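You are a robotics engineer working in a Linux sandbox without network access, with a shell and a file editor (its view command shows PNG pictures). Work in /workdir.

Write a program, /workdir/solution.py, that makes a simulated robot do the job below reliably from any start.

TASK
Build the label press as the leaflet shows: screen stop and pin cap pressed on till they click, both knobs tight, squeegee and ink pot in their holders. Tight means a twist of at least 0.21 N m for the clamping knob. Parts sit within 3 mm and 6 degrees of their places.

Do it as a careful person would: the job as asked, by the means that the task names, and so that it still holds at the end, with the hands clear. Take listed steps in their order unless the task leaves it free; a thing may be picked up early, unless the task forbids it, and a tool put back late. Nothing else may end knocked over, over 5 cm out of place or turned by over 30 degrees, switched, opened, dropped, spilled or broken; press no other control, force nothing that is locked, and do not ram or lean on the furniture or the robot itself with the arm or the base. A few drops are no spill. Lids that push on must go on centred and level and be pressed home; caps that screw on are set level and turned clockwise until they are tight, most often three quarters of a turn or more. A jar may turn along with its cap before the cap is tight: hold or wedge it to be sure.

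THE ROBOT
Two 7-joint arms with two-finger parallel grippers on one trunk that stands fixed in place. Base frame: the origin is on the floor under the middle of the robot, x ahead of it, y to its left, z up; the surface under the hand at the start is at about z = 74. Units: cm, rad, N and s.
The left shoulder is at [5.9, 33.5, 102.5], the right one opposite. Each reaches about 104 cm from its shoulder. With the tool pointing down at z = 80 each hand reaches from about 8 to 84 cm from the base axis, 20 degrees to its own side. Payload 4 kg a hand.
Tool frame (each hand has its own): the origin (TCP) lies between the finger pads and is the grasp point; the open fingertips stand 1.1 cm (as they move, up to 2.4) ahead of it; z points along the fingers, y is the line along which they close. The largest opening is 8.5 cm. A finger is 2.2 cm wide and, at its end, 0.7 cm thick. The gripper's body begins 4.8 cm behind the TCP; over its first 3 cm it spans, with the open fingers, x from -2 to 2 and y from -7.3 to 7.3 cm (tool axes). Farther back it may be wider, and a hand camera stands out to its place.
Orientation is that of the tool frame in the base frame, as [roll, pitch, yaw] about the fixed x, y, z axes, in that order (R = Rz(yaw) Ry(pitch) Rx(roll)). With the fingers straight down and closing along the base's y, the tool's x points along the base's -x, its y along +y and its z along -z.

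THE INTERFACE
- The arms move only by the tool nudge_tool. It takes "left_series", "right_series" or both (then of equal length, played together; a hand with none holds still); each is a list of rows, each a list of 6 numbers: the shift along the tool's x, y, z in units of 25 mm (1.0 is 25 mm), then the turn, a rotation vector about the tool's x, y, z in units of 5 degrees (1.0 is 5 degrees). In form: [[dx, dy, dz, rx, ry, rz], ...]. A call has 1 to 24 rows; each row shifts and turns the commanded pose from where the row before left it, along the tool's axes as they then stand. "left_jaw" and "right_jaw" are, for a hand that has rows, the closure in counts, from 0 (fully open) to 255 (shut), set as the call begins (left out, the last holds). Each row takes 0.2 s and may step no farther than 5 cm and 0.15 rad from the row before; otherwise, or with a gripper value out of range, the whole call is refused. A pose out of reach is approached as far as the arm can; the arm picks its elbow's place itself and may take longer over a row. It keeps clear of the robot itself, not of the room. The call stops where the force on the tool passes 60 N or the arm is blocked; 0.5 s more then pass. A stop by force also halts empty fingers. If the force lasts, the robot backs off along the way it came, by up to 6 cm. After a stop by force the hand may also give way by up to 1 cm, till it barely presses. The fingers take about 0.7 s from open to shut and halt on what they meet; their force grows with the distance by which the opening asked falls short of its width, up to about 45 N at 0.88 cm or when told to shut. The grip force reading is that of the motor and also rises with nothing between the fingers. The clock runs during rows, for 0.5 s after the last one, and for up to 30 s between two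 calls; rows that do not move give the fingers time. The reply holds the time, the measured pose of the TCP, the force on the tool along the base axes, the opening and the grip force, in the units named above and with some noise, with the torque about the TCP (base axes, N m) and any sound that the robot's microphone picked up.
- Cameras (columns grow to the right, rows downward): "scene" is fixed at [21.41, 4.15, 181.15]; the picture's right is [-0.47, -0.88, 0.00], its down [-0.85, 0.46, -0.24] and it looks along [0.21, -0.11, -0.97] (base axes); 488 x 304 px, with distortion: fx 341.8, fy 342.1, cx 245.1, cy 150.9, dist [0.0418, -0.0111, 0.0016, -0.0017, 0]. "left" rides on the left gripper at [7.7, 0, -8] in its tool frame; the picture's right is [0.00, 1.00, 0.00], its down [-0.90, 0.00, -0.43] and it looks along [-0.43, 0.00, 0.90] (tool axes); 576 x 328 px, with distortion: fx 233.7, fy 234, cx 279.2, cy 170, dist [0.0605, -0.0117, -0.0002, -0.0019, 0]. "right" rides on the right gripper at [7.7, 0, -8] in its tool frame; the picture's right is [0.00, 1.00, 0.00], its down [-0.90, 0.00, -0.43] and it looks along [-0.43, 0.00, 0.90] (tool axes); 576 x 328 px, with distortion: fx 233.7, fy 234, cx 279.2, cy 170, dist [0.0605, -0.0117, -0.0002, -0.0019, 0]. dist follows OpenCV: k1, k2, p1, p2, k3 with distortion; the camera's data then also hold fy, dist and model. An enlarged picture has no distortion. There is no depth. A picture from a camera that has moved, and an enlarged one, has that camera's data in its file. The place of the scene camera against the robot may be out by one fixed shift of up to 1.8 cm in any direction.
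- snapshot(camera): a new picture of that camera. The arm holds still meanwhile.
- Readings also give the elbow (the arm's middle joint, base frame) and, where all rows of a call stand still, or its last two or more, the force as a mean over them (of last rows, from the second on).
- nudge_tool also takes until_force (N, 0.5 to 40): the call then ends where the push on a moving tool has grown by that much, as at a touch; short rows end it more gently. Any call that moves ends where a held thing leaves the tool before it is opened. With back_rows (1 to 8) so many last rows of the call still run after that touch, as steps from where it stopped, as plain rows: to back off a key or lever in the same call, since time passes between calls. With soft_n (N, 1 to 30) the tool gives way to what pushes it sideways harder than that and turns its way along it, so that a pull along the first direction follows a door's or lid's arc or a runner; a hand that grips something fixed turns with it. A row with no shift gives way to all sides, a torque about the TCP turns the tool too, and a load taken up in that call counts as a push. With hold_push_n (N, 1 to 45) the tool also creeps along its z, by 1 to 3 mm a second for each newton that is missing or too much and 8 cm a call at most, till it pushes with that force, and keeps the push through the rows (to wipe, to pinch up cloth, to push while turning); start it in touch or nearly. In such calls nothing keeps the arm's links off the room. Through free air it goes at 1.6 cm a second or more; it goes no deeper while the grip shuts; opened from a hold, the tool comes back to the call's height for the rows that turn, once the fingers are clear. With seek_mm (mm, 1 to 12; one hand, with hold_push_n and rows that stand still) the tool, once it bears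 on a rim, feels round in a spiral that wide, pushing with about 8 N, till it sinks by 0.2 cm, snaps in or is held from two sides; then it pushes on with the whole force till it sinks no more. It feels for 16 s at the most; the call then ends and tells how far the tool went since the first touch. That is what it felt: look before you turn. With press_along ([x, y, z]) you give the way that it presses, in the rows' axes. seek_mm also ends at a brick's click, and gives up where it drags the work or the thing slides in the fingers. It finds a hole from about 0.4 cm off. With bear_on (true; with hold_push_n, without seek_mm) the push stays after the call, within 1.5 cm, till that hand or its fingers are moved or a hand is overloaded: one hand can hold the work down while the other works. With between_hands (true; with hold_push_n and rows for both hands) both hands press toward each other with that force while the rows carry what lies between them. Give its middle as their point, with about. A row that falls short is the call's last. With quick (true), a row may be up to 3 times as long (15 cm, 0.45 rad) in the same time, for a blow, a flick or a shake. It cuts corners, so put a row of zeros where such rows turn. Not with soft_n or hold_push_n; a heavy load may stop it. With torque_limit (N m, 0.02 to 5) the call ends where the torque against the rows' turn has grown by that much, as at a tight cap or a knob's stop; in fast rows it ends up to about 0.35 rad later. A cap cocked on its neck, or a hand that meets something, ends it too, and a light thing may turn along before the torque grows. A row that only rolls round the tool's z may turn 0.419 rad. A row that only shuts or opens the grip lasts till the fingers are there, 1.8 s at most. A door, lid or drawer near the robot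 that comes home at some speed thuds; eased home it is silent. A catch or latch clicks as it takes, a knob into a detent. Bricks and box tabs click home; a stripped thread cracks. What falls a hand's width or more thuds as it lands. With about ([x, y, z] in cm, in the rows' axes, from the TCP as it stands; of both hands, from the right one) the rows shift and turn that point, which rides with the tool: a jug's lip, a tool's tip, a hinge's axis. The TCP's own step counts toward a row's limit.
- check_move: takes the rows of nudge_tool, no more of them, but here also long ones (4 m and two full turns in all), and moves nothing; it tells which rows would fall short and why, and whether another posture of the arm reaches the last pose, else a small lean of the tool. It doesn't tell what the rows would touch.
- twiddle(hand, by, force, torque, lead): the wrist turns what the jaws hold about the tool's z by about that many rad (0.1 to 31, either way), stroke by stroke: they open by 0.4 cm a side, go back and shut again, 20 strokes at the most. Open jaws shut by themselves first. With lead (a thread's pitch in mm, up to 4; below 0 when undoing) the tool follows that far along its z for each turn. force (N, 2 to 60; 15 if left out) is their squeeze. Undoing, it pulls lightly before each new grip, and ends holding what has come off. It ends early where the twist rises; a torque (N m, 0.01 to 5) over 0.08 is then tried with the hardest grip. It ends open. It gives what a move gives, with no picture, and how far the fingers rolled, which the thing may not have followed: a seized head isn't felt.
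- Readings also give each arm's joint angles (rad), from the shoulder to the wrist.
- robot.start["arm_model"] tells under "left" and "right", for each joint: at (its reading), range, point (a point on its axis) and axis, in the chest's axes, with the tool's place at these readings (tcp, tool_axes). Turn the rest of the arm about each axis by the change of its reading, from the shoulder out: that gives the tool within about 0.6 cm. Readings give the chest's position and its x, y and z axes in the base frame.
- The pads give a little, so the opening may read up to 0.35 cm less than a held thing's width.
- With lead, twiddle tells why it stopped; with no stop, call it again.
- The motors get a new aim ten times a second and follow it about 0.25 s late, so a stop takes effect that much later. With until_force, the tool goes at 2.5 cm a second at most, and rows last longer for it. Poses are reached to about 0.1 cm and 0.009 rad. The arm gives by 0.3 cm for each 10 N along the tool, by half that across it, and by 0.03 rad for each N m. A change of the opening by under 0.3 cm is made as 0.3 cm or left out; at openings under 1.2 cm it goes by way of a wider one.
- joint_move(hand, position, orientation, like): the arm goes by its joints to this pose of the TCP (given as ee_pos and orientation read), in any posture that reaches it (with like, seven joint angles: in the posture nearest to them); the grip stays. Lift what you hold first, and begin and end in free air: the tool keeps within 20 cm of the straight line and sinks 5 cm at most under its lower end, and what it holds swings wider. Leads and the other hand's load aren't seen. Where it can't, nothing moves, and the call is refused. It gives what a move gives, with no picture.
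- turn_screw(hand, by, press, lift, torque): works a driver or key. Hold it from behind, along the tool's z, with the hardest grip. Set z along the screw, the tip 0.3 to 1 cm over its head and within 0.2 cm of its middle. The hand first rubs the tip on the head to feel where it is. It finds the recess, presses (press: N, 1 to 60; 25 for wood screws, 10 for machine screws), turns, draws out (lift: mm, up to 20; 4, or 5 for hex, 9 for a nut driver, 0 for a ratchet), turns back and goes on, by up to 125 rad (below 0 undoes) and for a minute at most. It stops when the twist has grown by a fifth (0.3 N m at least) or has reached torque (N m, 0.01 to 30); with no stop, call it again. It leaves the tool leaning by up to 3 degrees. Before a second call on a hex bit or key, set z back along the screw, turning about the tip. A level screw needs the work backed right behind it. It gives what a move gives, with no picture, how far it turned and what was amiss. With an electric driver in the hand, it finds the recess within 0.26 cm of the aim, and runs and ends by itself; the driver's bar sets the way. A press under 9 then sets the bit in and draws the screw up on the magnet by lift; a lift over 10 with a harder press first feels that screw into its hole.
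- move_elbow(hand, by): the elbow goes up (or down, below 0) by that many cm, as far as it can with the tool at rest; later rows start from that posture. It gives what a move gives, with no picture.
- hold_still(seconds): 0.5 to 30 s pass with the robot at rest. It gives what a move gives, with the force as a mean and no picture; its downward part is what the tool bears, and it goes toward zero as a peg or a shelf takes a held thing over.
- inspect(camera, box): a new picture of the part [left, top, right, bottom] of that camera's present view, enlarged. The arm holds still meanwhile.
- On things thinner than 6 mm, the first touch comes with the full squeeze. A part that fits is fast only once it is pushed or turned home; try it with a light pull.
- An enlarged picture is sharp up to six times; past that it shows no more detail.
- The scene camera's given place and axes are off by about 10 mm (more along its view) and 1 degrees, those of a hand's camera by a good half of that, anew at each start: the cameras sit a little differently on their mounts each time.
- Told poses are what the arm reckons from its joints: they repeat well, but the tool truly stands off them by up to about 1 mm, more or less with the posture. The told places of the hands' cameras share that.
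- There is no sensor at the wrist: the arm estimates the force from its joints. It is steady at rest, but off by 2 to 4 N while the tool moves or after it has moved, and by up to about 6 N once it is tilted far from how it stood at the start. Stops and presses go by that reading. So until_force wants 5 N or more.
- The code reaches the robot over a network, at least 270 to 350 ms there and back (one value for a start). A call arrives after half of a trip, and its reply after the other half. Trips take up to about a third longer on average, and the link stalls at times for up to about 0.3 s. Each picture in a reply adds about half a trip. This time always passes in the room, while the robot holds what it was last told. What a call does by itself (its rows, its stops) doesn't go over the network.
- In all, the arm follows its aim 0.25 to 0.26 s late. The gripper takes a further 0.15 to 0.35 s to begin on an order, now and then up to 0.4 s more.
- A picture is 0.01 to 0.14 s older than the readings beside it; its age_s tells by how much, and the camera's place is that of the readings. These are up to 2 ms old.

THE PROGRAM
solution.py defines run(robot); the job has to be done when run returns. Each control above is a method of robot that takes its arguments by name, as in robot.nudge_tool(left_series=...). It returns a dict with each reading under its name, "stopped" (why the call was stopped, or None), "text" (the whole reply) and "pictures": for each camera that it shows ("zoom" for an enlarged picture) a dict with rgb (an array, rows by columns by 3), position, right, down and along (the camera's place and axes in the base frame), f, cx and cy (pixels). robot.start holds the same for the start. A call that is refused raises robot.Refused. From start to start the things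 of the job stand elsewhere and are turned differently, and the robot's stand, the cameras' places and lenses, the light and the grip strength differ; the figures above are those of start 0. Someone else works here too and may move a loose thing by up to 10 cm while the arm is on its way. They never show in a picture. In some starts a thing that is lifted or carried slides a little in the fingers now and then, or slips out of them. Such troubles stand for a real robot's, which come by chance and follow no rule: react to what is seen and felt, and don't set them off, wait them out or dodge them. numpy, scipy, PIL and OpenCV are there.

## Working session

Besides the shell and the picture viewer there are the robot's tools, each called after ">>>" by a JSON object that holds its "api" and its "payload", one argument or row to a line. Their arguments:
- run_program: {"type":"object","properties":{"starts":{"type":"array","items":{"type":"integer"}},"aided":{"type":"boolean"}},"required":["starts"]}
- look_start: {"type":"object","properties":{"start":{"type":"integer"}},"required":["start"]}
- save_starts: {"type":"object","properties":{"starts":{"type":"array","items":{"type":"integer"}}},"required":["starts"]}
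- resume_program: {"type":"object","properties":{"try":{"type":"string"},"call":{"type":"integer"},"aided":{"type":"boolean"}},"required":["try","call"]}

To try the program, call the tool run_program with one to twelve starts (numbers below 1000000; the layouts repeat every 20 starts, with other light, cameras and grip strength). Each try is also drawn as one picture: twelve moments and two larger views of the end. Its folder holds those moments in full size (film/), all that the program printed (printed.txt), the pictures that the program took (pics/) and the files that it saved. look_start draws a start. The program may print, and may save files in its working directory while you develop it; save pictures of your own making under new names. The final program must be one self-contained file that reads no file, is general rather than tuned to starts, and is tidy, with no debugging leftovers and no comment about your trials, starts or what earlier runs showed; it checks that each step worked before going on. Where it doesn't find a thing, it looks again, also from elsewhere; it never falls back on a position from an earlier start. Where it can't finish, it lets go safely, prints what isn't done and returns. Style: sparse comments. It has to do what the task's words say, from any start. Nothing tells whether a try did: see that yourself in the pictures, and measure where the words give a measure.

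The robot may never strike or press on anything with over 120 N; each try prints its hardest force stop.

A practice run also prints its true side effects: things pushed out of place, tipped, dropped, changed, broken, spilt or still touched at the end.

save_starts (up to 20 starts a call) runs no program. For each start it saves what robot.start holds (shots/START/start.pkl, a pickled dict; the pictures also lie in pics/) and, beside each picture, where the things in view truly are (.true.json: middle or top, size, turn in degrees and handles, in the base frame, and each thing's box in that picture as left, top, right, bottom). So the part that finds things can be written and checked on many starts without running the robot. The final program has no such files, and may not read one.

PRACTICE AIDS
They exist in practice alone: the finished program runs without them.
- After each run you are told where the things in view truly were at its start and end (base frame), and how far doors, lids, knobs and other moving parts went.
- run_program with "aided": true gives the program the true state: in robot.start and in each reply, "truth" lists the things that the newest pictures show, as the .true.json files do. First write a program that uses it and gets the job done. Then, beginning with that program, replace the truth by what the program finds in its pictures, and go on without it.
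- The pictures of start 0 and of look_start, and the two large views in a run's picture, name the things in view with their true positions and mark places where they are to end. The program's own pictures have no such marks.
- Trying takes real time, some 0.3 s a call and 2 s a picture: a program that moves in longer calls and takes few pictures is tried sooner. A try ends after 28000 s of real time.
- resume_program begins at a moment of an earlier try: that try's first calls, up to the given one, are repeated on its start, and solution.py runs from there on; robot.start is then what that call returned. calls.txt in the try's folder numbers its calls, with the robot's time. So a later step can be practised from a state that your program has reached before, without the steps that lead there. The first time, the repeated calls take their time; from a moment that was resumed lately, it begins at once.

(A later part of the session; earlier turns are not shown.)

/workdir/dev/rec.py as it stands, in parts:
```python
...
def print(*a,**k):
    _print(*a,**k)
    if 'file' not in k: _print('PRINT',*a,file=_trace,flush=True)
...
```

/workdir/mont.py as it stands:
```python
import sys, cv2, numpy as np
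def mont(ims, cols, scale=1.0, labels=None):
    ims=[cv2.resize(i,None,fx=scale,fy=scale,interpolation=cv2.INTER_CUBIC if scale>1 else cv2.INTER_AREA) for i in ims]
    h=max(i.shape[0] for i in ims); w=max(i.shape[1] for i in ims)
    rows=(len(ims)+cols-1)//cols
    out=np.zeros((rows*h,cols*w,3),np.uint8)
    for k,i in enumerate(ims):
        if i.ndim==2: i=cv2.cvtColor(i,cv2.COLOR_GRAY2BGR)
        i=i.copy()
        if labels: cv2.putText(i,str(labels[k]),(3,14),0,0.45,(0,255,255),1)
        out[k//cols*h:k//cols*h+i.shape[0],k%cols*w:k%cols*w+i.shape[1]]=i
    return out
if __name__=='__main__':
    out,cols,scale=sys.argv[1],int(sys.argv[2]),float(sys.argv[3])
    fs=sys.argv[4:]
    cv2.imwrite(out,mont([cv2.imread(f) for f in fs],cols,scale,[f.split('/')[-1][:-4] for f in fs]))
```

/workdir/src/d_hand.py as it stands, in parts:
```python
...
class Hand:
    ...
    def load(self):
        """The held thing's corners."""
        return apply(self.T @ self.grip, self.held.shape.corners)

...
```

```bash
cd /workdir && cat src/b_models.py; cat build.sh res.sh tr.sh seg.sh /tmp/pv.py
```

```text
# ---------------------------------------------------------------- the parts
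# Each part's frame has the axes that the base has once the part is fitted: x to the right, y to the back.

ALONG_X = frame(R=np.c_[Y, Z, X])
PLATE = 0.8
HINGE_Y, HINGE_Z = 10.5, 6.6


def base_shape():
    s = Shape(0.3).prism(oblong(22.96, 26.56, 1.2), 0, 0.75, foot=0, side=0, paint="teal")
    sockets = [(oblong(3.82, 3.82, 0.45, (0, -3.2)), oblong(3.08, 3.08, 0, (0, -3.2)), 2.55),
               (oblong(2.46, 6.68, 0.35, (-9.3, -5)), oblong(1.88, 6.12, 0, (-9.3, -5)), 3.75),
               (circle(1.01, 24, (0, -10.7)), circle(0.62, 24, (0, -10.7)), 2.36),
               (circle(2.28, 32, (8.9, -5)), circle(1.99, 32, (8.9, -5)), 1.94)]
    sockets += [(oblong(2.25, 3.84, 0.35, (x, HINGE_Y)), oblong(1.68, 3.28, 0, (x, HINGE_Y)), 2.55) for x in (-5.35, 5.35)]
    for outer, inner, z in sockets:
        s.prism(outer, 0.75, z - 0.12, foot=0.3, top=0, side=0.5, paint="teal")
        s.rim(outer, z - 0.04, weight=0.5).rim(inner, z - 0.12)
    s.prism(oblong(5.96, 7.38, 0, (0, 8.59)), 0.75, 5.26, foot=0.3, paint="teal")
    s.prism(oblong(5.96, 0.38, 0, (0, 12.09)), 5.26, 6.62, foot=0.3, paint="teal")
    return s.prism(oblong(5.96, 0.28, 0, (0, 5.04)), 5.26, 5.6, foot=0, top=0.5, paint="teal").done()


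def stop_shape():
    s = Shape(0.12).prism(circle(0.6, 24), 0.06, 1.6, top=0, foot=-1, side=0.6, paint="steel")
    s.prism(circle(0.95, 24), 1.6, 4.72, side=0.5, paint="steel")
    return s.prism(circle(0.95, 24), 4.72, 5.27, foot=0, top=-1.5, side=4, paint="black").done()


def post_shape():
    s = Shape(0.15).prism(oblong(2.99, 2.99), 0.03, 3.97, top=0, foot=0.5, side=0.6, paint="steel")
    return s.rim(oblong(2.86, 2.86), 3.99).rim(oblong(2.86, 2.86), 0.01, face=-1).done()


def platen_shape():
    s = Shape(0.2).prism(oblong(5.6, 10.0, 0.8), 1.03, 1.98, paint="white")
    s.prism(oblong(3.8, 3.8, 0.4), 0.02, 1.03, top=0.5, foot=0.5, side=0.5, paint="black")
    return s.prism(oblong(2.2, 2.2), 0, 0.02, top=0, foot=0, side=0, paint="white").done()


def block_shape():
    arch = circle(1.6, 32, (0, 5.8))[:17]
    s = Shape(0.15).prism(np.r_[[[-1.6, 0], [1.6, 0]], arch], -0.8, 0.8, ALONG_X, paint="orange")
    for face in (1, -1):
        s.rim(circle(0.46, 20, (0, 5.8)), face * 0.8, ALONG_X, face)
    return s.done()


def head_shape():
    s = Shape(0.2).prism(oblong(8.94, 5.18, 0, (0, -2.59)), 0, 0.8, foot=0.3, paint="metal")
    s.prism(circle(1.3, 32, (0, 1.3)), -4.47, 4.47, ALONG_X, paint="metal")
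    for side in (1, -1):
        s.rim(circle(0.4, 24, (0, 1.3)), side * 4.47, ALONG_X, side)
        s.prism(circle(0.26, 12, (3 * side, -3.5)), 0.8, 3.33, foot=0, top=-2, side=3, paint="metal")
    return s.done()


def pin_shape():
    s = Shape(0.15).prism(circle(0.39, 24), 0, 13.3, ALONG_X, foot=0, top=0, paint="metal")
    s.prism(circle(0.39, 24), 13.3, 13.68, ALONG_X, foot=0, top=-1, side=0.5, paint="metal", taper=circle(0.3, 24))
    return s.prism(circle(1.14, 24), -1.9, 0, ALONG_X, side=2, paint="red").done()


def cap_shape():
    s = Shape(0.12).prism(circle(1.15, 6), 0.04, 2.16, ALONG_X, paint="red")
    s.rim(circle(0.42, 6), 0.12, ALONG_X, -1)
    return s.rim(circle(1.16, 6), 1.25, ALONG_X, weight=0.0).done()


def screen_shape():
    s = Shape(0.3).prism(oblong(11.96, 16.54, 1.62, (0, -1.7)), 0, 1.4, foot=0.3, solid=False)
    s.rim(oblong(8.8, 13.4, 0, (0, -1.7)), 1.4)
    for w, d, at in ((1.56, 13.4, (5.2, -1.7)), (1.56, 13.4, (-5.2, -1.7)), (10.8, 1.56, (0, 5.8)), (10.8, 1.56, (0, -9.2))):
        s.prism(oblong(w, d, 0, at), 0, 1.38, top=0, foot=0, side=0, paint="metal")
    s.prism(oblong(8.8, 13.4, 0, (0, -1.7)), 0.02, 0.08, top=0, foot=0, side=0, paint="pink")
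    s.prism(oblong(9, 3.43, 0, (0, 8.285)), 0, 0.4, foot=0, side=0, paint="metal")
    for x in (3, -3):
        s.rim(circle(0.375, 20, (x, 8.6)), 0.4, weight=2)
    return s.done()


def bar_shape():
    s = Shape(0.15).prism(oblong(9, 2.2), 0, 1.1, foot=0.7, paint="blue")
    for x in (3, -3):
        s.rim(circle(0.37, 20, (x, 0)), 1.1).rim(circle(0.37, 20, (x, 0)), 0, face=-1)
    return s.done()


def knob_shape():
    lobes = circle(1, 40) * (1.39 + 0.108 * np.cos(np.arange(40) * math.pi / 4))[:, None]
    s = Shape(0.15).prism(lobes, 1.07, 2.15, top=-1, paint="black")
    s.prism(lobes, 2.15, 2.3, taper=0.87 * lobes, foot=0, top=0.5, side=0, paint="black")
    s.prism(0.6 * lobes, 0.72, 1.07, taper=lobes, foot=0, top=0, side=0, paint="black")
    return s.prism(circle(0.68, 20), 0, 0.72, top=0, paint="brass").done()


def pot_shape():
    s = Shape(0.2).prism(circle(1.9), 0, 2.67, top=0, foot=0.5, paint="steel")
    return s.prism(circle(1.99), 2.67, 3.96, foot=0.2, paint="steel").done()


def squeegee_shape():
    s = Shape(0.15).prism(oblong(5.98, 4.6, 0.3, (0, 4.1)), -0.75, 0.75, ALONG_X, top=-0.5, foot=-0.5, side=-0.5, paint="wood")
    s.prism(oblong(5.4, 4.0, 0, (0, 4.1)), -0.9, 0.9, ALONG_X, top=0, foot=0, side=0, paint="wood")
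    return s.prism(oblong(0.6, 6.0), 0, 1.8, paint="green").done()


def stand_shape():
    s = Shape(0.15).prism(oblong(3.2, 5.6, 0.8), 0, 0.4, foot=0.3, paint="white")
    s.prism(circle(1.04, 24), 0.4, 1.9, top=0, foot=0.3, paint="white")
    return s.rim(circle(1.04, 24), 2.02).rim(circle(0.64, 24), 1.9).done()


def cradle_shape():
    s = Shape(0.2).prism(oblong(11.0, 3.4, 0.8), 0, 0.4, foot=0.3, paint="white")
    for x in (-3.6, 3.6):
        s.prism(oblong(0.8, 1.6, 0, (x, 0)), 0.4, 2.7, top=0, foot=0, side=0.3, paint="white")
    return s.done()


def leaflet_shape():
    board = frame(R=rot(-X * rad(28)))
    s = Shape(0.8).prism(oblong(42, 0.3, 0, (0, 0.15)), 0, 29.7, board)
    return s.prism(np.array([[0, 0], [19.3, 0], [11, 20]]), -21.4, 21.4, ALONG_X, top=0, foot=0, side=0).done()


def turns(axis, n):
    return [spin(axis * 2 * math.pi * k / n) for k in range(n)]


def either_way_up(alike, height):
    return alike + [frame((0, 0, height), rot(X * math.pi)) @ T for T in alike]


class Kind:
    """A sort of thing: its shape, the side that is up as it comes, the turns that leave it alike, where to grip it."""

    def __init__(self, name, shape, up=Z, alike=(np.eye(4),), pinches=(), spares=(), count=1):
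        self.name, self.shape, self.alike, self.count = name, shape, np.array(alike), count
        self.pinches, self.spares = pinches, spares
        self.rests = [self.rest(up)]

    def rest(self, up):
        """The pose when it lies on the level z = 0 with its middle over the origin."""
        R = upright(np.array(up, float))
        return frame([*-(R @ self.shape.mid)[:2], -(self.shape.corners @ R[2]).min()], R)

    def period(self, rest):
        up = rest[2, :3]
        return 2 * math.pi / sum(norm(S[:3, :3] @ up - up) < 0.02 for S in self.alike)

    def all_rests(self):
        """Every way that it can lie, the usual one first."""
        hulls = [ConvexHull(P) for _, P, _ in self.shape.solids]
        centre = np.average([h.points.mean(0) for h in hulls], 0, [h.volume for h in hulls])
        planes, ups = hull_planes(self.shape.corners), [self.rests[0][2, :3]]
        depth = -(planes[:, :3] @ centre + planes[:, 3])
        for k in depth.argsort():
            n = planes[k, :3]
            stable = (planes[:, :3] @ (centre + n * depth[k]) + planes[:, 3]).max() < 1e-3
            if stable and (self.alike[:, :3, :3] @ -n @ np.array(ups).T).max() < math.cos(rad(20)):
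                ups.append(-n)
        return [self.rest(up) for up in ups]


# A pinch: its middle, the line along which the fingers close, its width, the most and least that the tips pass the middle.
# The second list holds spare pinches, which only serve to get a thing out of an awkward place.
BASE = Kind("base", base_shape())
STOP = Kind("screen stop", stop_shape(), X, turns(Z, 24), [((0, 0, 4.0), X, 1.9, 0.75, 0.0)],
            [((0, 0, 2.5), X, 1.9, 0.75, 0.0), ((0, 0, 2.66), Z, 5.2, 0.7, 0.2)])
POST = Kind("platen post", post_shape(), Z, either_way_up(turns(Z, 4), 4.0), [((0, 0, 3.0), X, 3.0, 0.85, 0.1)],
            [((0, 0, 2.0), Z, 4.0, 0.5, -0.5)])
PLATEN = Kind("platen", platen_shape(), Z, turns(Z, 2), [((0, 0, 1.5), X, 5.6, 0.85, 0.1)],
              [((0, 3.0, 1.5), X, 5.6, 0.35, -0.15), ((0, 3.5, 1.5), Z, 1.0, 0.0, -1.0), ((0, 0, 0.5), Y, 3.8, 0.3, 0.3)])
BLOCK = Kind("hinge block", block_shape(), Z, turns(Z, 2), [((0, 0, 5.6), X, 1.6, 0.7, 0.2), ((0, 0, 4.8), Y, 3.2, 0.75, -0.25)],
             [((0, 0, z), axis, width, 0.5, 0.0) for z in (1.2, 3.2) for axis, width in ((X, 1.6), (Y, 3.2))], 2)
HEAD = Kind("press head", head_shape(), Z, [np.eye(4)], [((0, -3.5, 2.4), X, 6.5, 1.2, 0.7)],
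            [((x, 0, 1.3), Z, 2.6, 0.8, 0.3) for x in (-3, 0, 3)]
            + [((0, -1.94, 0.9), Y, 6.5, 0.7, 0.45), ((0, -4, 0.4), Z, 0.8, 0.5, 0.0)])
PIN = Kind("hinge pin", pin_shape(), unit([-0.056, 0, 1]), turns(X, 24), [((-1.35, 0, 0), Y, 2.2, 1.0, 0.25)],
           [((x, 0, 0), Y, 0.8, 0.5, 0.25) for x in (2, 5, 8.5)])
CAP = Kind("pin cap", cap_shape(), Z, turns(X, 6), [((1.45, 0, 0), Y, 2.3, 0.8, 0.05), ((1.45, 0, 0), Z, 2.0, 0.8, 0.05)],
           [((1.1, 0, 0), X, 2.1, 0.8, 0.05)])
SCREEN = Kind("screen", screen_shape(), Z, [np.eye(4)],
              [((0, 5.8, 0.9), Y, 1.6, 0.3, 0.3)] + [((x, -0.5, 0.9), X, 1.6, 0.6, 0.6) for x in (-5.2, 5.2)],
              [((0, -9.2, 0.9), Y, 1.6, 0.6, 0.6)] + [((x, y, 0.9), X, 1.6, 0.6, 0.6) for x in (-5.2, 5.2) for y in (-5, 3)])
BAR = Kind("clamp bar", bar_shape(), Z, either_way_up(turns(Z, 2), 1.1),
           [((0, 0, 0.55), Y, 2.2, 0.3, 0.05), ((0, 0, 0.55), Z, 1.1, 0.8, 0.05)],
           [((3, 0, 0.55), Y, 2.2, 0.3, 0.05), ((3, 0, 0.55), Z, 1.1, 0.8, 0.05)])
KNOB = Kind("knob", knob_shape(), Z, turns(Z, 5), [((0, 0, 1.65), X, 3.0, 0.5, 0.0)], [((0, 0, 1.15), Z, 2.3, 0.6, 0.1)], 2)
POT = Kind("ink pot", pot_shape(), Z, turns(Z, 24), [((0, 0, 3.0), X, 4.0, 1.2, 0.45)],
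           [((0, 0, 1.8), X, 3.8, 0.75, 0.25), ((0, 0, 2.0), Z, 4.0, 0.5, -0.25)])
SQUEEGEE = Kind("squeegee", squeegee_shape(), X, turns(Z, 2), [((0, 0, 5.0), Y, 6.0, 0.7, -0.55)],
                [((0, 0, 3.0), Y, 6.0, 0.6, 0.1), ((0, 0, 3.2), Z, 6.4, 0.6, 0.1), ((0, 0, 4.2), X, 1.7, 0.0, -1.0)])
STAND = Kind("stand", stand_shape(), Z, turns(Z, 2))
CRADLE = Kind("cradle", cradle_shape(), Z, turns(Z, 2))
LEAFLET = Kind("leaflet", leaflet_shape())
END_FOR_END = frame([2.2, 0, 0], rot(Z * math.pi))
PIN_IN_CRADLE = frame([-5.15, 0, 2.4])
FULL_CRADLE = Kind("pin in its cradle", Shape().add(CRADLE.shape, np.eye(4)).add(PIN.shape, PIN_IN_CRADLE).done())
PARTS = STOP, POST, PLATEN, BLOCK, HEAD, PIN, CAP, SCREEN, BAR, KNOB, POT, SQUEEGEE


class Thing:
    def __init__(self, kind, T):
        self.kind, self.name, self.shape, self.T = kind, kind.name, kind.shape, T
        self.fitted, self.cradled, self.doubtful, self.quality = False, False, False, 0.0

    @property
    def mid(self):
        return apply(self.T, self.shape.mid)

    @property
    def corners(self):
        return apply(self.T, self.shape.corners)
#!/bin/bash
# build.sh dev [extra files] | final
cd /workdir
if [ "$1" = final ]; then cat src/*.py | grep -v '#dev$' > solution.py
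else shift; cat src/*.py "$@" dev/rec.py > solution.py; fi
python3 -m py_compile solution.py && wc -l solution.py
#!/bin/bash
# res.sh [extra files]: resumes from whichever saved state fits robot.start
cd /workdir; echo "RESUME=True" > /tmp/resume.py; ./build.sh dev /tmp/resume.py "$@"
#!/bin/bash
# tr.sh run [grep -v pattern]
cat /workdir/runs/$1*/trace.txt | grep -v "insp \|snap \(left\|right\)\|check \(left\|right\)" | cut -c1-${2:-260}
#!/bin/bash
# seg.sh run 'from-regex' 'to-regex' [width]
./tr.sh $1 ${4:-200} | awk -v a="$2" -v b="$3" '$0~a&&!d{f=1} f&&$0~b&&$0!~a{f=0;d=1} f' | grep -v "joint\|move_"
import glob,json,re,cv2,sys,os
sys.path.insert(0,'/workdir')
from mont import mont
d='/workdir/runs/'+sys.argv[1]; a,b,cols,scale=int(sys.argv[2]),int(sys.argv[3]),int(sys.argv[4]),float(sys.argv[5])
calls={int(l.split()[0]):l.split() for l in open(d+'/calls.txt') if l[0].isdigit()}
fs=sorted(glob.glob(d+'/pics/*.png'),key=lambda f:int(os.path.basename(f).split('_')[0]))[3:]
pc=[n for n,c in calls.items() if c[3] in('snapshot','inspect')]
sel=[(n,f) for n,f in zip(pc,fs) if a<=n<=b][:30]
print(' '.join(f"{n}:{json.load(open(f[:-3]+'json'))['position']}" for n,f in sel))
cv2.imwrite('/workdir/view/a.png',mont([cv2.imread(f) for n,f in sel],cols,scale,[f'{n} {calls[n][1]}' for n,f in sel]))
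```

```bash
cd /workdir && ls runs/030_start407 && cat runs/030_start407/printed.txt | head -30 && sed -n 1,5p runs/030_start407/calls.txt | cut -c1-300; grep -n "seek\|twiddle" runs/030_start407/calls.txt | cut -c1-200 | head; cat dev/rec.py; cat /tmp/d0.py dev/drop.py
```

```text
calls.txt
film
film.png
pics
printed.txt
solution.py
the base is not where it was
the hinge pin is not in its place
the squeegee slipped out of the fingers
the squeegee slipped out of the fingers
Stopping: the squeegee is not to be found
Not done: squeegee
1 7.8 s joint_move
2 8.0 s check_move
3 9.0 s nudge_tool
4 9.3 s check_move
5 19.4 s joint_move
999:999 1580.9 s twiddle
1014:1014 1657.4 s twiddle
1016:1016 1722.5 s twiddle
1018:1018 1755.2 s twiddle
1053:1053 1824.4 s twiddle
1068:1068 1903.8 s twiddle
1070:1070 1972.9 s twiddle
1072:1072 1992.9 s twiddle
1080:1080 2020.6 s twiddle


# ---- development recorder
import pickle as _pickle, time as _time, traceback as _tb
np.set_printoptions(precision=3,suppress=True,linewidth=200)
_trace=open('trace.txt','w'); _job=[None]; _rec=[None]
import re as _re
def note(*a):
    print(_re.sub(r' +',' ',_re.sub(r'np.float(64|32)\(([^)]*)\)|array',r'\2',' '.join(map(str,a)))),file=_trace,flush=True)
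class Rec:
    def __init__(s,robot):
        s._r=robot; s.start=robot.start; s.Refused=robot.Refused; s.log=[('start',{},s._strip(robot.start))]; s.n=0; s.t0=_time.time(); s.wait=0; s.now=robot.start['t']; s.marks={}
    def _strip(s,rep):
        rep=dict(rep)
        rep['pictures']={c:{**p,'rgb':cv2.imencode('.png',p['rgb'])[1]} for c,p in rep.get('pictures',{}).items()}
        return rep
    def __getattr__(s,name):
        f=getattr(s._r,name)
        def g(**kw):
            t=_time.time()
            try: rep=f(**kw)
            except s.Refused as e:
                s.log.append((name,kw,str(e))); note('   # REFUSED',name,e); raise
            s.wait+=_time.time()-t
            s.n+=1; s.log.append((name,kw,s._strip(rep))); s.now=rep.get('t',s.now)
            show(s.n,name,kw,rep)
            j=_job[0]
            if j is not None and name in('inspect','snapshot'):
                s.marks[len(s.log)-1]=dict(n=s.n,things=[(t.name,t.T.copy(),t.fitted) for t in j.things],fix={h.name:h.fix.copy() for h in j.hands},tint={h.name:h.tint for h in j.hands},offset={h.name:h.offset.copy() for h in j.hands},held={h.name:(h.held.name,h.grip.copy()) for h in j.hands if h.held},mount={h.name:h.mount for h in j.hands},level=j.level,top=j.top)
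            return rep
        return g
    def save(s):
        _pickle.dump(s.log,open('log.pkl','wb')); _pickle.dump(s.marks,open('marks.pkl','wb')); print('# real %.0f s, waiting %.0f s; robot %.0f s'%(_time.time()-s.t0,s.wait,s.now))
def show(n,name,kw,rep):
    if name=='check_move':
        if 'short' in rep['text']: note('   #',n,'check',rep['text'][:260])
        return
    if name in('inspect','snapshot'): note('   #',n,name[:4],kw.get('camera'),kw.get('box','')); return
    hs=[h for h in('left','right') if h+'_series' in kw or kw.get('hand')==h]
    o={k:(np.round(v,2).tolist() if not isinstance(v,(str,bool)) else v) for k,v in kw.items() if 'series' not in k and k not in('hand','like','position','orientation')}
    known=('t:','left_','right_','chest','left joints','right joints')
    extra=[l for l in rep['text'].split('\n') if not l.startswith(known)]
    extra=[_re.sub(r'; the commanded pose now lies.*','',_re.sub(r'(left|right) joints allow.*','',l)).replace('the force on the tool changed by as much as was asked','TOUCH') for l in extra]
    note('   #',n,rep['t'],name[:5],*[f"{h[0]}{len(kw.get(h+'_series',[]))} {rep[h+'_ee_pos']} F{rep[h+'_force']} w{rep[h+'_opening']}" for h in hs],o or '',' | '.join(extra)[:400])
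import os as _os
_named={}
def _names(robot):
    d={'robot':robot}
    for k,v in list(globals().items()):
        if isinstance(v,Kind): d['K'+k]=v; d['S'+k]=v.shape
        if isinstance(v,type) and v.__module__==Kind.__module__: d['C'+v.__name__]=v
    return d
class _P(_pickle.Pickler):
    def persistent_id(s,o): return s.ids.get(id(o))
class _U(_pickle.Unpickler):
    def persistent_load(s,k): return s.names[k]
def checkpoint(job):
    r=_rec[0]; note('CHECKPOINT',r.n)
    with open('state_%d.pkl'%r.n,'wb') as f:
        p=_P(f); p.ids={id(v):k for k,v in _names(job.robot).items()}
        firsts=[h.first for h in job.hands]
        for h in job.hands: h.first=None
        p.dump(job)
        for h,v in zip(job.hands,firsts): h.first=v
def _peek(robot,path):
    u=_U(open(path,'rb')); u.names=_names(robot); return u.load()
def _load(robot,path):
    u=_U(open(path,'rb')); u.names=_names(robot); job=u.load(); job.state.update(robot.start); _job[0]=job
    
    for h in job.hands: h.mean=h.told; h.usual=getattr(h,'usual',np.zeros(3))
    job.upset=job.upset if isinstance(job.upset,dict) else {k:job.base.mid for k in job.upset}
    job.failures=getattr(job,"failures",[]); job.slid=getattr(job,"slid",0.0)
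    for t in job.things: t.doubtful=getattr(t,"doubtful",False)
    job.snaps=getattr(job,'snaps',0); job.surveyed=getattr(job,'surveyed',True)
    fresh=seats()
    for a,b in zip(fresh,job.seats): a.thing=b.thing; a.done=getattr(b,"done",b.thing is not None)
    job.seats=fresh
    _rec[0].n=int(path.split('_')[-1][:-4]); return job
_print=print
def print(*a,**k):
    _print(*a,**k)
    if 'file' not in k: _print('PRINT',*a,file=_trace,flush=True)
_init=Scene.__init__
def _init2(s,robot):
    _init(s,robot); _job[0]=s
Scene.__init__=_init2
_run=run
def run(robot):
    r=_rec[0]=Rec(robot)
    global Job,real
    if 'RESUME' in globals() and robot.start['t']>0:
        import glob
        def fits(f):
            try: j=_peek(r,f)
            except Exception: return False
            return all(norm(np.subtract(j.state[k],robot.start[k]))<0.08 for k in('left_ee_pos','right_ee_pos')) and abs(j.state['t']-robot.start['t'])<8
        path=next(f for f in sorted(glob.glob('/workdir/runs/*/state_*.pkl'),reverse=True) if fits(f)); note('RESUMED',path)
        job=_load(r,path); real=Job; Job=lambda robot:job
        if 'AFTER' in globals(): AFTER(job)
    try: _run(r)
    except Exception: print(_tb.format_exc())
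    finally:
        try: _report(r)
        except Exception: print(_tb.format_exc())
        r.save()
_NAMES={'press base':BASE,'platen post':POST,'label platen':PLATEN,'hinge block':BLOCK,'press head':HEAD,'hinge pin':PIN,'printing screen':SCREEN,'clamp bar':BAR,'squeegee':SQUEEGEE,'white ink pot':POT,'pin cap':CAP,'screen stop':STOP,'clamping knob':KNOB,'leaflet':LEAFLET}
def _truth(rep):
    t=rep.get('truth'); t=t.get('things',t) if isinstance(t,dict) else t
    if isinstance(t,dict): t=sum((v['things'] if isinstance(v,dict) else v for v in t.values()),[])
    return t
def _report(r):
    j=_job[0]
    if not r.start.get('truth') or j.base is None: return
    t=_truth(r.snapshot(camera='scene')); b=next(x for x in t if x['name']=='press base'); R=j.base.T[:3,:3]; out=[]; worst=0
    for s in j.seats:
        want=apply(s.place,s.kind.shape.mid)-(0,0,3.3)
        c=[((np.array(x['centre'])-b['centre'])@R-want,x) for x in t if _NAMES.get(x['name']) is s.kind]
        if not c: out.append(s.kind.name+' unseen'); continue
        d,x=min(c,key=lambda p:norm(p[0])); worst=max(worst,norm(d)); tilt=x['tilt']%90; tilt=min(tilt,90-tilt); dy=0 if s.free else (x['yaw']-b['yaw']+45)%90-45
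        note('TRUE',s.kind.name,d.round(2),tilt,dy)
        if norm(d)>0.22 or tilt>3 or abs(dy)>3: out.append('%s %s t%d y%d'%(s.kind.name,d.round(2),tilt,dy))
    print('# worst %.2f'%worst,'; '.join(out))
DROP=()

_dropped=set()
_fetch=Handler.fetch
_LAY=[(50,-18),(37,-20),(49,-23),(55,-18),(44,-19),(34,-29),(38,-26),(42,-18),(36,-22),(38,-21),(39,-28),(46,-19),(45,-16),(48,-20),(40,-21),(40,-22),(42,-21),(41,-13),(44,-21),(38,-17)]
_lay=[]
def _fetch2(self,kind,way,finishers):
    plan=_fetch(self,kind,way,finishers)
    if not _lay: _lay.append(int(np.linalg.norm(np.array(_LAY)-_home[0][:2],axis=1).argmin()) if _home else 0)
    drops=DROP.get(_lay[0],()) if isinstance(DROP,dict) else DROP
    rng=np.random.default_rng(int(abs(self.base.T[0,3])*1000)+PARTS.index(kind)+17*len(_dropped))
    if kind not in _dropped and kind.name in drops:
        _dropped.add(kind); hand=plan.hand
        spot=apply(self.base.T,(rng.uniform(-15,15),rng.uniform(-15,12),0))
        T=shifted(hand.T,np.r_[(spot-hand.load.mean(0))[:2],TABLE+9.8-hand.load[:,2].min()])
        try: hand.travel(T)
        except Dropped: raise
        except Trouble: pass
        note('DROP',kind.name,hand.load.mean(0).round(1))
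        hand.set_jaw(OPEN); hand.set_jaw(0); hand.check()
    return plan
Handler.fetch=_fetch2
_add=Scene.add
def _add2(self,thing,views):
    out=_add(self,thing,views)
    t=_truth(self.state)
    if t and self.surveyed:
        c=[x for x in t if _NAMES.get(x['name']) is thing.kind]
        if c:
            x=min(c,key=lambda x:norm(x['centre']-thing.mid)); note('  truth',x['centre'],x['yaw'],x['tilt'],'err',(thing.mid-x['centre']).round(2))
    return out
Scene.add=_add2
_home=[]
_cw=Job.clear_way
def _cw2(self):
    _home.append(self.base.mid); return _cw(self)
Job.clear_way=_cw2
_hunt=Scene.hunt
def _hunt2(self,kind,spot,reach):
    if self.state['t']>3000: raise Lost('dev time limit: '+kind.name)
    return _hunt(self,kind,spot,reach)
Scene.hunt=_hunt2
```

```bash
cd /workdir && awk 'NR>=1{print $1,$2,$4}' runs/030_start407/calls.txt | awk '$1>=430 && $1<=680' | grep -v check_move | awk '{printf "%s:%s:%s ", $1,$2,substr($3,1,4)}' | fold -w 200 | head -40
```

```text
432:720.3:nudg 433:720.6:snap 434:721.4:insp 437:724.4:nudg 438:724.6:snap 439:725.4:insp 441:729.9:nudg 443:733.7:join 445:734.9:nudg 446:735.2:snap 447:735.9:insp 449:739.9:nudg 451:744.5:join 453:7
45.8:nudg 454:746.1:snap 456:753.9:join 458:755.4:nudg 459:755.6:snap 462:762.4:nudg 463:764.0:move 464:764.3:snap 467:770.0:nudg 468:770.3:insp 471:773.9:nudg 472:776.4:move 473:776.7:insp 476:783.9:
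nudg 477:785.4:move 478:785.6:insp 480:790.2:nudg 482:794.2:join 484:795.7:nudg 485:796.0:insp 488:804.2:nudg 489:804.5:snap 491:813.7:join 493:815.0:nudg 494:815.2:snap 495:823.4:join 497:824.7:nudg 
499:830.5:join 501:831.8:nudg 502:832.0:snap 503:832.8:insp 505:838.0:join 507:839.3:nudg 508:839.5:snap 510:846.8:join 512:848.1:nudg 513:848.3:snap 515:863.4:join 517:864.7:nudg 518:865.0:snap 519:8
65.7:insp 521:873.6:join 523:874.9:nudg 524:875.1:snap 525:875.9:insp 527:880.4:nudg 529:886.2:join 531:887.4:nudg 532:887.7:snap 535:891.4:nudg 536:891.7:snap 539:895.1:nudg 540:895.4:snap 543:899.2:
nudg 544:899.5:snap 547:903.8:nudg 548:904.1:snap 550:906.8:nudg 552:914.5:join 554:915.8:nudg 555:916.0:snap 556:916.8:insp 559:920.7:nudg 560:922.5:nudg 561:930.2:join 563:931.5:nudg 564:931.7:snap 
565:932.5:insp 568:935.9:nudg 569:936.1:snap 572:939.9:nudg 573:940.2:snap 576:944.7:nudg 577:945.0:snap 580:948.5:nudg 581:948.8:snap 582:949.6:insp 584:952.8:nudg 586:960.6:join 588:961.8:nudg 589:9
62.1:snap 592:965.9:nudg 593:966.1:snap 595:970.8:nudg 596:972.5:move 598:977.2:join 600:978.5:nudg 601:978.8:snap 602:979.5:insp 605:983.5:nudg 606:983.7:snap 609:987.5:nudg 610:987.8:snap 613:991.4:
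nudg 614:991.7:snap 615:992.4:insp 618:998.0:nudg 619:998.3:snap 620:999.0:insp 622:1003.5:nudg 624:1007.2:join 626:1008.5:nudg 627:1008.7:snap 630:1012.5:nudg 631:1012.7:snap 634:1016.1:nudg 635:1016
.4:snap 638:1020.5:nudg 639:1020.8:snap 642:1024.2:nudg 643:1024.5:snap 645:1029.2:nudg 647:1036.6:join 649:1037.9:nudg 650:1038.2:snap 653:1042.2:nudg 654:1043.8:move 655:1044.1:snap 658:1048.5:nudg 
659:1048.8:snap 662:1052.9:nudg 663:1053.2:snap 666:1058.0:nudg 667:1058.2:snap 668:1059.0:insp 671:1062.7:nudg 672:1064.0:move 673:1064.3:snap 674:1065.0:insp 677:1068.6:nudg 678:1068.9:snap 680:1076
.6:join 
```

```bash
cd /workdir && awk '$1>=340 && $1<=440 && $4!="check_move"{printf "%s:%s:%s ", $1,$2,substr($4,1,4)}' runs/030_start407/calls.txt | fold -w 200; echo; python3 /tmp/pv.py 030_start407 385 434 4 0.7 | cut -c1-1500
```

```text
340:518.8:nudg 342:519.4:insp 343:521.3:nudg 344:523.6:nudg 345:525.7:nudg 346:527.1:nudg 347:528.2:nudg 348:528.5:insp 350:532.5:nudg 352:533.1:snap 353:533.5:insp 354:536.0:nudg 355:537.7:nudg 357:5
45.5:join 359:547.3:nudg 360:547.6:snap 361:548.0:insp 362:548.6:snap 363:549.0:insp 364:551.4:nudg 365:551.6:snap 366:552.1:insp 367:552.6:snap 368:553.0:insp 369:555.3:nudg 370:557.2:nudg 371:574.6:
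nudg 372:576.2:nudg 373:593.5:nudg 374:595.2:nudg 375:597.5:nudg 376:597.7:snap 377:598.1:insp 378:598.7:snap 379:599.1:insp 380:601.8:nudg 381:602.1:snap 382:602.5:insp 383:603.0:snap 384:603.5:insp 
385:605.5:nudg 386:607.7:nudg 387:625.1:nudg 388:626.6:nudg 389:641.0:nudg 390:645.4:nudg 391:646.9:nudg 392:659.0:join 394:660.2:nudg 395:662.4:nudg 396:663.8:nudg 397:665.1:nudg 398:666.9:nudg 399:6
67.2:snap 400:667.6:insp 402:672.6:nudg 404:679.3:join 406:680.6:nudg 407:680.8:snap 408:682.9:insp 410:689.9:join 412:691.3:nudg 413:691.6:snap 414:692.0:insp 417:696.0:nudg 418:697.9:move 419:698.2:
snap 420:698.6:insp 423:705.5:nudg 424:707.4:nudg 425:714.5:join 427:716.1:nudg 428:716.4:snap 429:716.8:insp 432:720.3:nudg 433:720.6:snap 434:721.4:insp 437:724.4:nudg 438:724.6:snap 439:725.4:insp 
399:[53.67, -6.16, 98.17] 400:[53.67, -6.16, 98.17] 407:[42.2, -18.17, 117.95] 408:[42.2, -18.16, 117.95] 413:[53.93, -12.61, 106.58] 414:[53.93, -12.61, 106.59] 419:[54.75, -24.82, 103.47] 420:[54.75, -24.82, 103.46] 428:[45.52, -3.7, 103.42] 429:[45.51, -3.74, 103.5] 433:[52.84, -19.75, 107.91] 434:[52.86, -19.75, 107.92]
```

View /workdir/view/a.png

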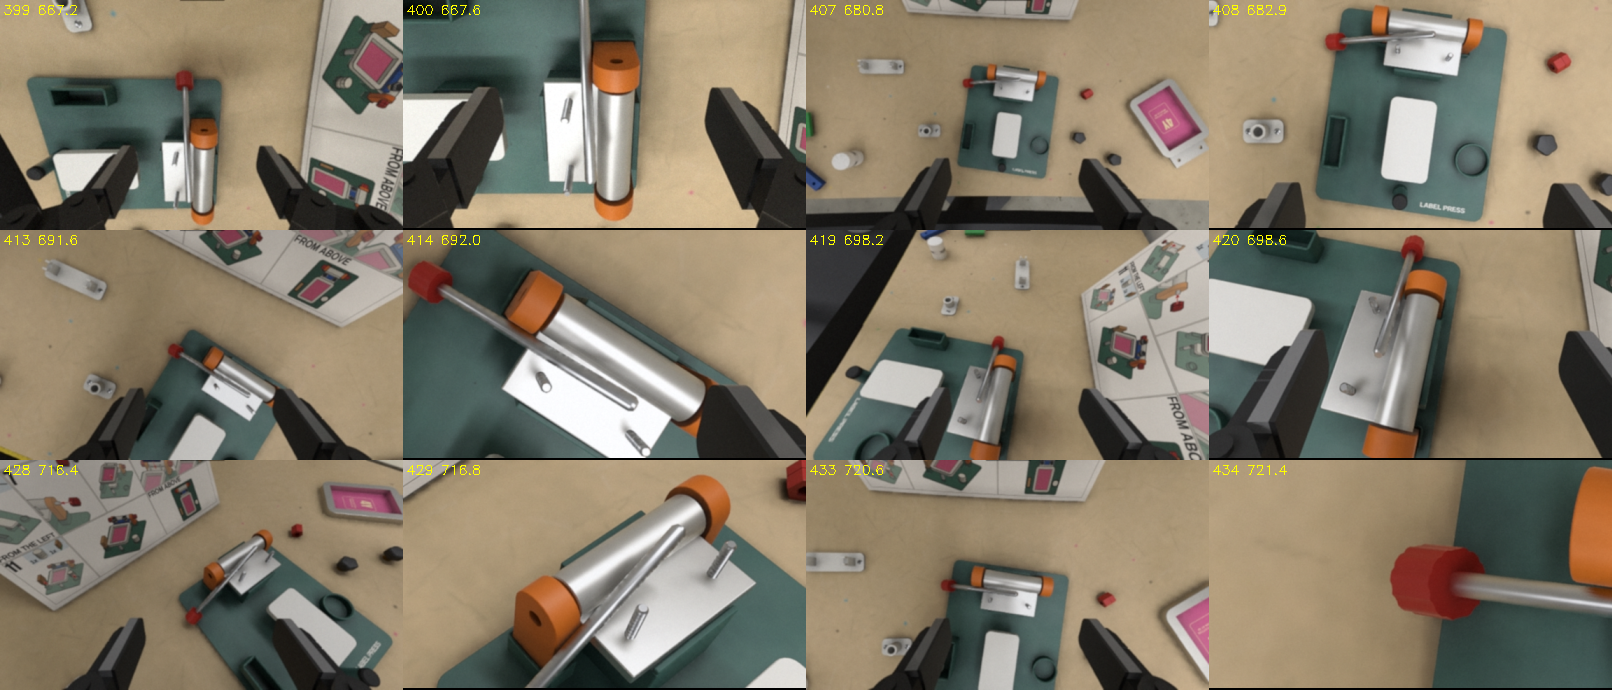

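```bash
cd /workdir && python3 /tmp/pv.py 030_start407 348 384 4 0.7 | cut -c1-1500
```

```text
348:[56.35, 28.17, 92.76] 352:[54.76, -1.95, 94.21] 353:[54.76, -1.95, 94.21] 360:[34.36, -6.94, 89.95] 361:[34.36, -6.94, 89.94] 362:[56.51, 11.63, 89.95] 363:[56.51, 11.63, 89.95] 365:[34.36, -6.94, 89.95] 366:[34.36, -6.94, 89.95] 367:[56.12, 10.29, 89.9] 368:[56.12, 10.29, 89.9] 376:[34.37, -6.95, 89.94] 377:[34.37, -6.95, 89.94] 378:[56.27, 11.45, 89.44] 379:[56.27, 11.45, 89.44] 381:[34.36, -6.96, 89.94] 382:[34.36, -6.96, 89.94] 383:[55.89, 8.21, 90.7] 384:[55.88, 8.21, 90.7]
```

View /workdir/view/a.png

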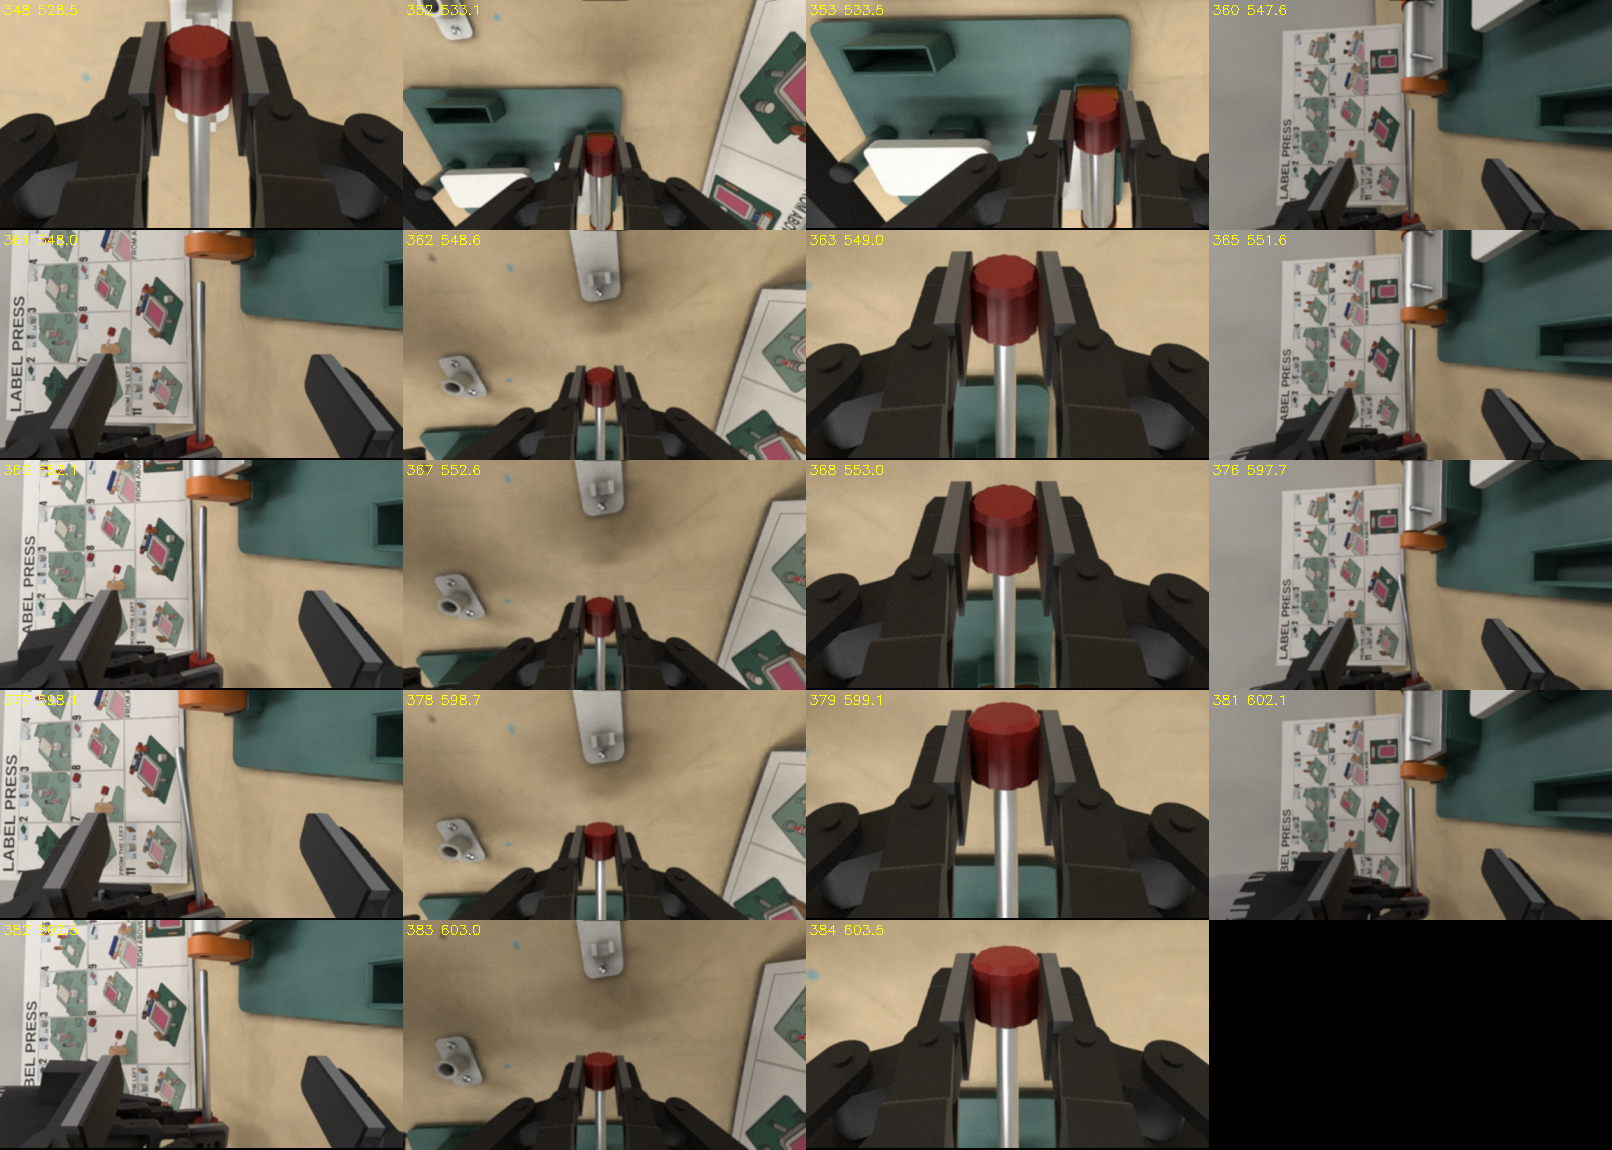

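```bash
cd /workdir && cat > /tmp/st.py <<'E'
import glob,re,sys
for d in sorted(glob.glob('/workdir/runs/%s*'%sys.argv[1])):
    try: L=open(d+'/trace.txt').read().split('\n')
    except Exception: continue
    held=None; out=[]; pin=[]; cur=None
    for l in L:
        if l.startswith('plan'): cur=' '.join(l.split()[1:3])
        if l.startswith('regard'): held=cur
        if l.startswith(('examine','PRINT','plan')): held=None if not l.startswith('regard') else held
        m=re.search(r'joint ([lr])0 (\[.*?\]) F.*? w([\d.]+)',l)
        if m and held and float(m.group(3))<8 and float(m.group(3))>0.3: out.append(held.split()[0][:5]+held.split()[1][:3]+m.group(1)+m.group(3))
        if cur and cur.startswith('hinge pin') and 'seek' in l: pin.append('s')
    print(d[-8:],out,''.join(pin))
E
python3 /tmp/st.py 029; python3 /tmp/st.py 028; ls runs | sed 's/_start.*//' | sort | uniq -c | tail -8; df -h /workdir | tail -1
```

```text
start304 [] 
start309 [] 
start310 [] 
start311 [] 
start312 [] 
start315 [] 
start317 [] 
start318 [] 
start319 [] 
start321 [] 
start333 [] 
start336 [] 
start300 [] 
start301 [] 
start302 ['pincapr3.49'] 
start303 ['pincapr3.49'] 
start305 [] 
start306 [] 
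start307 [] 
start308 [] 
start313 [] 
start314 ['pincapr3.48'] 
start316 [] ss
start332 [] 
      1 023
      4 024
     12 025
     12 026
     12 027
     12 028
     12 029
     12 030
/dev/vda        252G   16G   66G  19% /
```

```bash
cd /workdir && cat > /tmp/st.py <<'E'
import glob,re,sys,pickle,numpy as np
for d in sorted(sum((glob.glob('/workdir/runs/%s*'%a) for a in sys.argv[1:]),[])):
    try: log=pickle.load(open(d+'/log.pkl','rb')); marks=pickle.load(open(d+'/marks.pkl','rb'))
    except Exception as e: print(d,e); continue
    out=[]; held={}; tot=0; t0=0; hi=0
    for i,(name,kw,rep) in enumerate(log):
        if i in marks: held={h:v[0] for h,v in marks[i]['held'].items()}
        if isinstance(rep,str) or 't' not in rep: continue
        for h,n in held.items():
            if rep.get(h+'_grasp_force',0)>15 and rep[h+'_opening']>0.4 and (kw.get('hand')==h or h+'_series' in kw):
                if name=='joint_move': out.append('%s(%s,%d)'%(n,h[0],i))
                if name in('joint_move','nudge_tool') and rep[h+'_ee_pos'][2]>92: hi+=1
        t0=rep['t']
    print(d[-12:],out,hi)
E
python3 /tmp/st.py 029 028 027
```

```text
027_start211 [] 0
027_start213 [] 0
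027_start214 [] 0
027_start215 [] 0
027_start216 [] 0
027_start217 [] 0
027_start218 [] 0
027_start219 [] 0
027_start224 [] 0
027_start225 [] 0
027_start229 [] 0
027_start232 [] 0
028_start300 [] 0
028_start301 [] 0
028_start302 [] 0
028_start303 [] 0
028_start305 [] 0
028_start306 [] 0
028_start307 [] 0
028_start308 [] 0
028_start313 [] 0
028_start314 [] 0
028_start316 [] 0
028_start332 [] 0
029_start304 [] 0
029_start309 [] 0
029_start310 [] 0
029_start311 [] 0
029_start312 [] 0
029_start315 [] 0
029_start317 [] 0
029_start318 [] 0
029_start319 [] 0
029_start321 [] 0
029_start333 [] 0
029_start336 [] 0
```

```bash
cd /workdir && awk '$1>=1150 && $1<=1225 {printf "%s:%s:%s ", $1,$2,substr($4,1,4)}' runs/030_start407/calls.txt | fold -w 200; echo; python3 - <<'E'
import pickle
log=pickle.load(open('/workdir/runs/029_start304/log.pkl','rb')); marks=pickle.load(open('/workdir/runs/029_start304/marks.pkl','rb'))
print([k for k in log[200][2] if k!='text'])
n=0
for i,(name,kw,rep) in enumerate(log):
    if i in marks and marks[i]['held']:
        n+=1
        if n%12==0: print(i,{h:v[0] for h,v in marks[i]['held'].items()},{k:v for k,v in rep.items() if 'grasp' in k or 'open' in k or 'ee_pos' in k})
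E
python3 /tmp/pv.py 030_start407 1160 1215 4 0.7 | cut -c1-1500
```

```text
1150:2125.8:nudg 1151:2127.9:nudg 1152:2129.3:nudg 1153:2130.7:nudg 1154:2130.9:insp 1155:2132.0:chec 1156:2133.9:nudg 1157:2134.2:chec 1158:2134.5:chec 1159:2137.7:nudg 1160:2137.9:snap 1161:2138.7:i
nsp 1162:2139.4:chec 1163:2139.6:chec 1164:2140.8:nudg 1165:2141.1:insp 1166:2141.5:chec 1167:2141.8:chec 1168:2145.4:nudg 1169:2147.0:move 1170:2147.3:insp 1171:2147.7:chec 1172:2148.0:chec 1173:2148
.3:chec 1174:2154.3:nudg 1175:2154.6:insp 1176:2155.0:chec 1177:2159.0:nudg 1178:2159.2:chec 1179:2166.8:join 1180:2167.1:chec 1181:2168.5:nudg 1182:2168.8:insp 1183:2174.2:chec 1184:2179.5:nudg 1185:
2179.8:chec 1186:2180.1:chec 1187:2185.3:join 1188:2185.5:chec 1189:2187.3:nudg 1190:2187.6:chec 1191:2187.9:insp 1192:2189.7:nudg 1193:2191.9:nudg 1194:2193.8:nudg 1195:2194.9:nudg 1196:2196.3:nudg 1
197:2196.6:insp 1198:2197.4:chec 1199:2202.9:nudg 1200:2203.2:chec 1201:2207.5:nudg 1202:2207.8:chec 1203:2214.2:join 1204:2214.5:chec 1205:2215.5:nudg 1206:2215.8:snap 1207:2216.5:chec 1208:2216.8:ch
ec 1209:2219.1:nudg 1210:2219.4:snap 1211:2219.8:chec 1212:2227.5:join 1213:2227.7:chec 1214:2228.9:nudg 1215:2229.2:snap 1216:2229.6:chec 1217:2229.9:chec 1218:2235.2:nudg 1219:2235.5:snap 1220:2237.
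6:chec 1221:2242.2:nudg 1222:2244.1:move 1223:2244.3:chec 1224:2249.0:join 1225:2249.3:chec 
['stopped', 't', 'left_ee_pos', 'left_orientation', 'left_force', 'left_torque', 'left_opening', 'left_grasp_force', 'left_joint angles', 'left_elbow', 'right_ee_pos', 'right_orientation', 'right_force', 'right_torque', 'right_opening', 'right_grasp_force', 'right_joint angles', 'right_elbow', "right joints allow a turn about the tool's z of", 'chest position', 'chest axes', 'truth', 'pictures']
284 {'right': 'platen'} {}
345 {'right': 'hinge block'} {}
417 {'left': 'hinge pin'} {}
542 {'right': 'screen'} {}
612 {'right': 'knob'} {}
753 {'left': 'ink pot'} {}
1160:[47.43, 27.42, 107.34] 1161:[47.43, 27.43, 107.34] 1165:[44.55, 28.78, 98.76] 1170:[35.14, 19.08, 96.21] 1175:[37.53, 40.38, 96.21] 1182:[40.25, 28.85, 99.25] 1191:[35.9, 43.11, 83.23] 1197:[35.87, 42.76, 83.27] 1206:[38.53, -2.13, 108.07] 1210:[38.56, -2.27, 110.98] 1215:[45.28, -17.33, 106.77]
```

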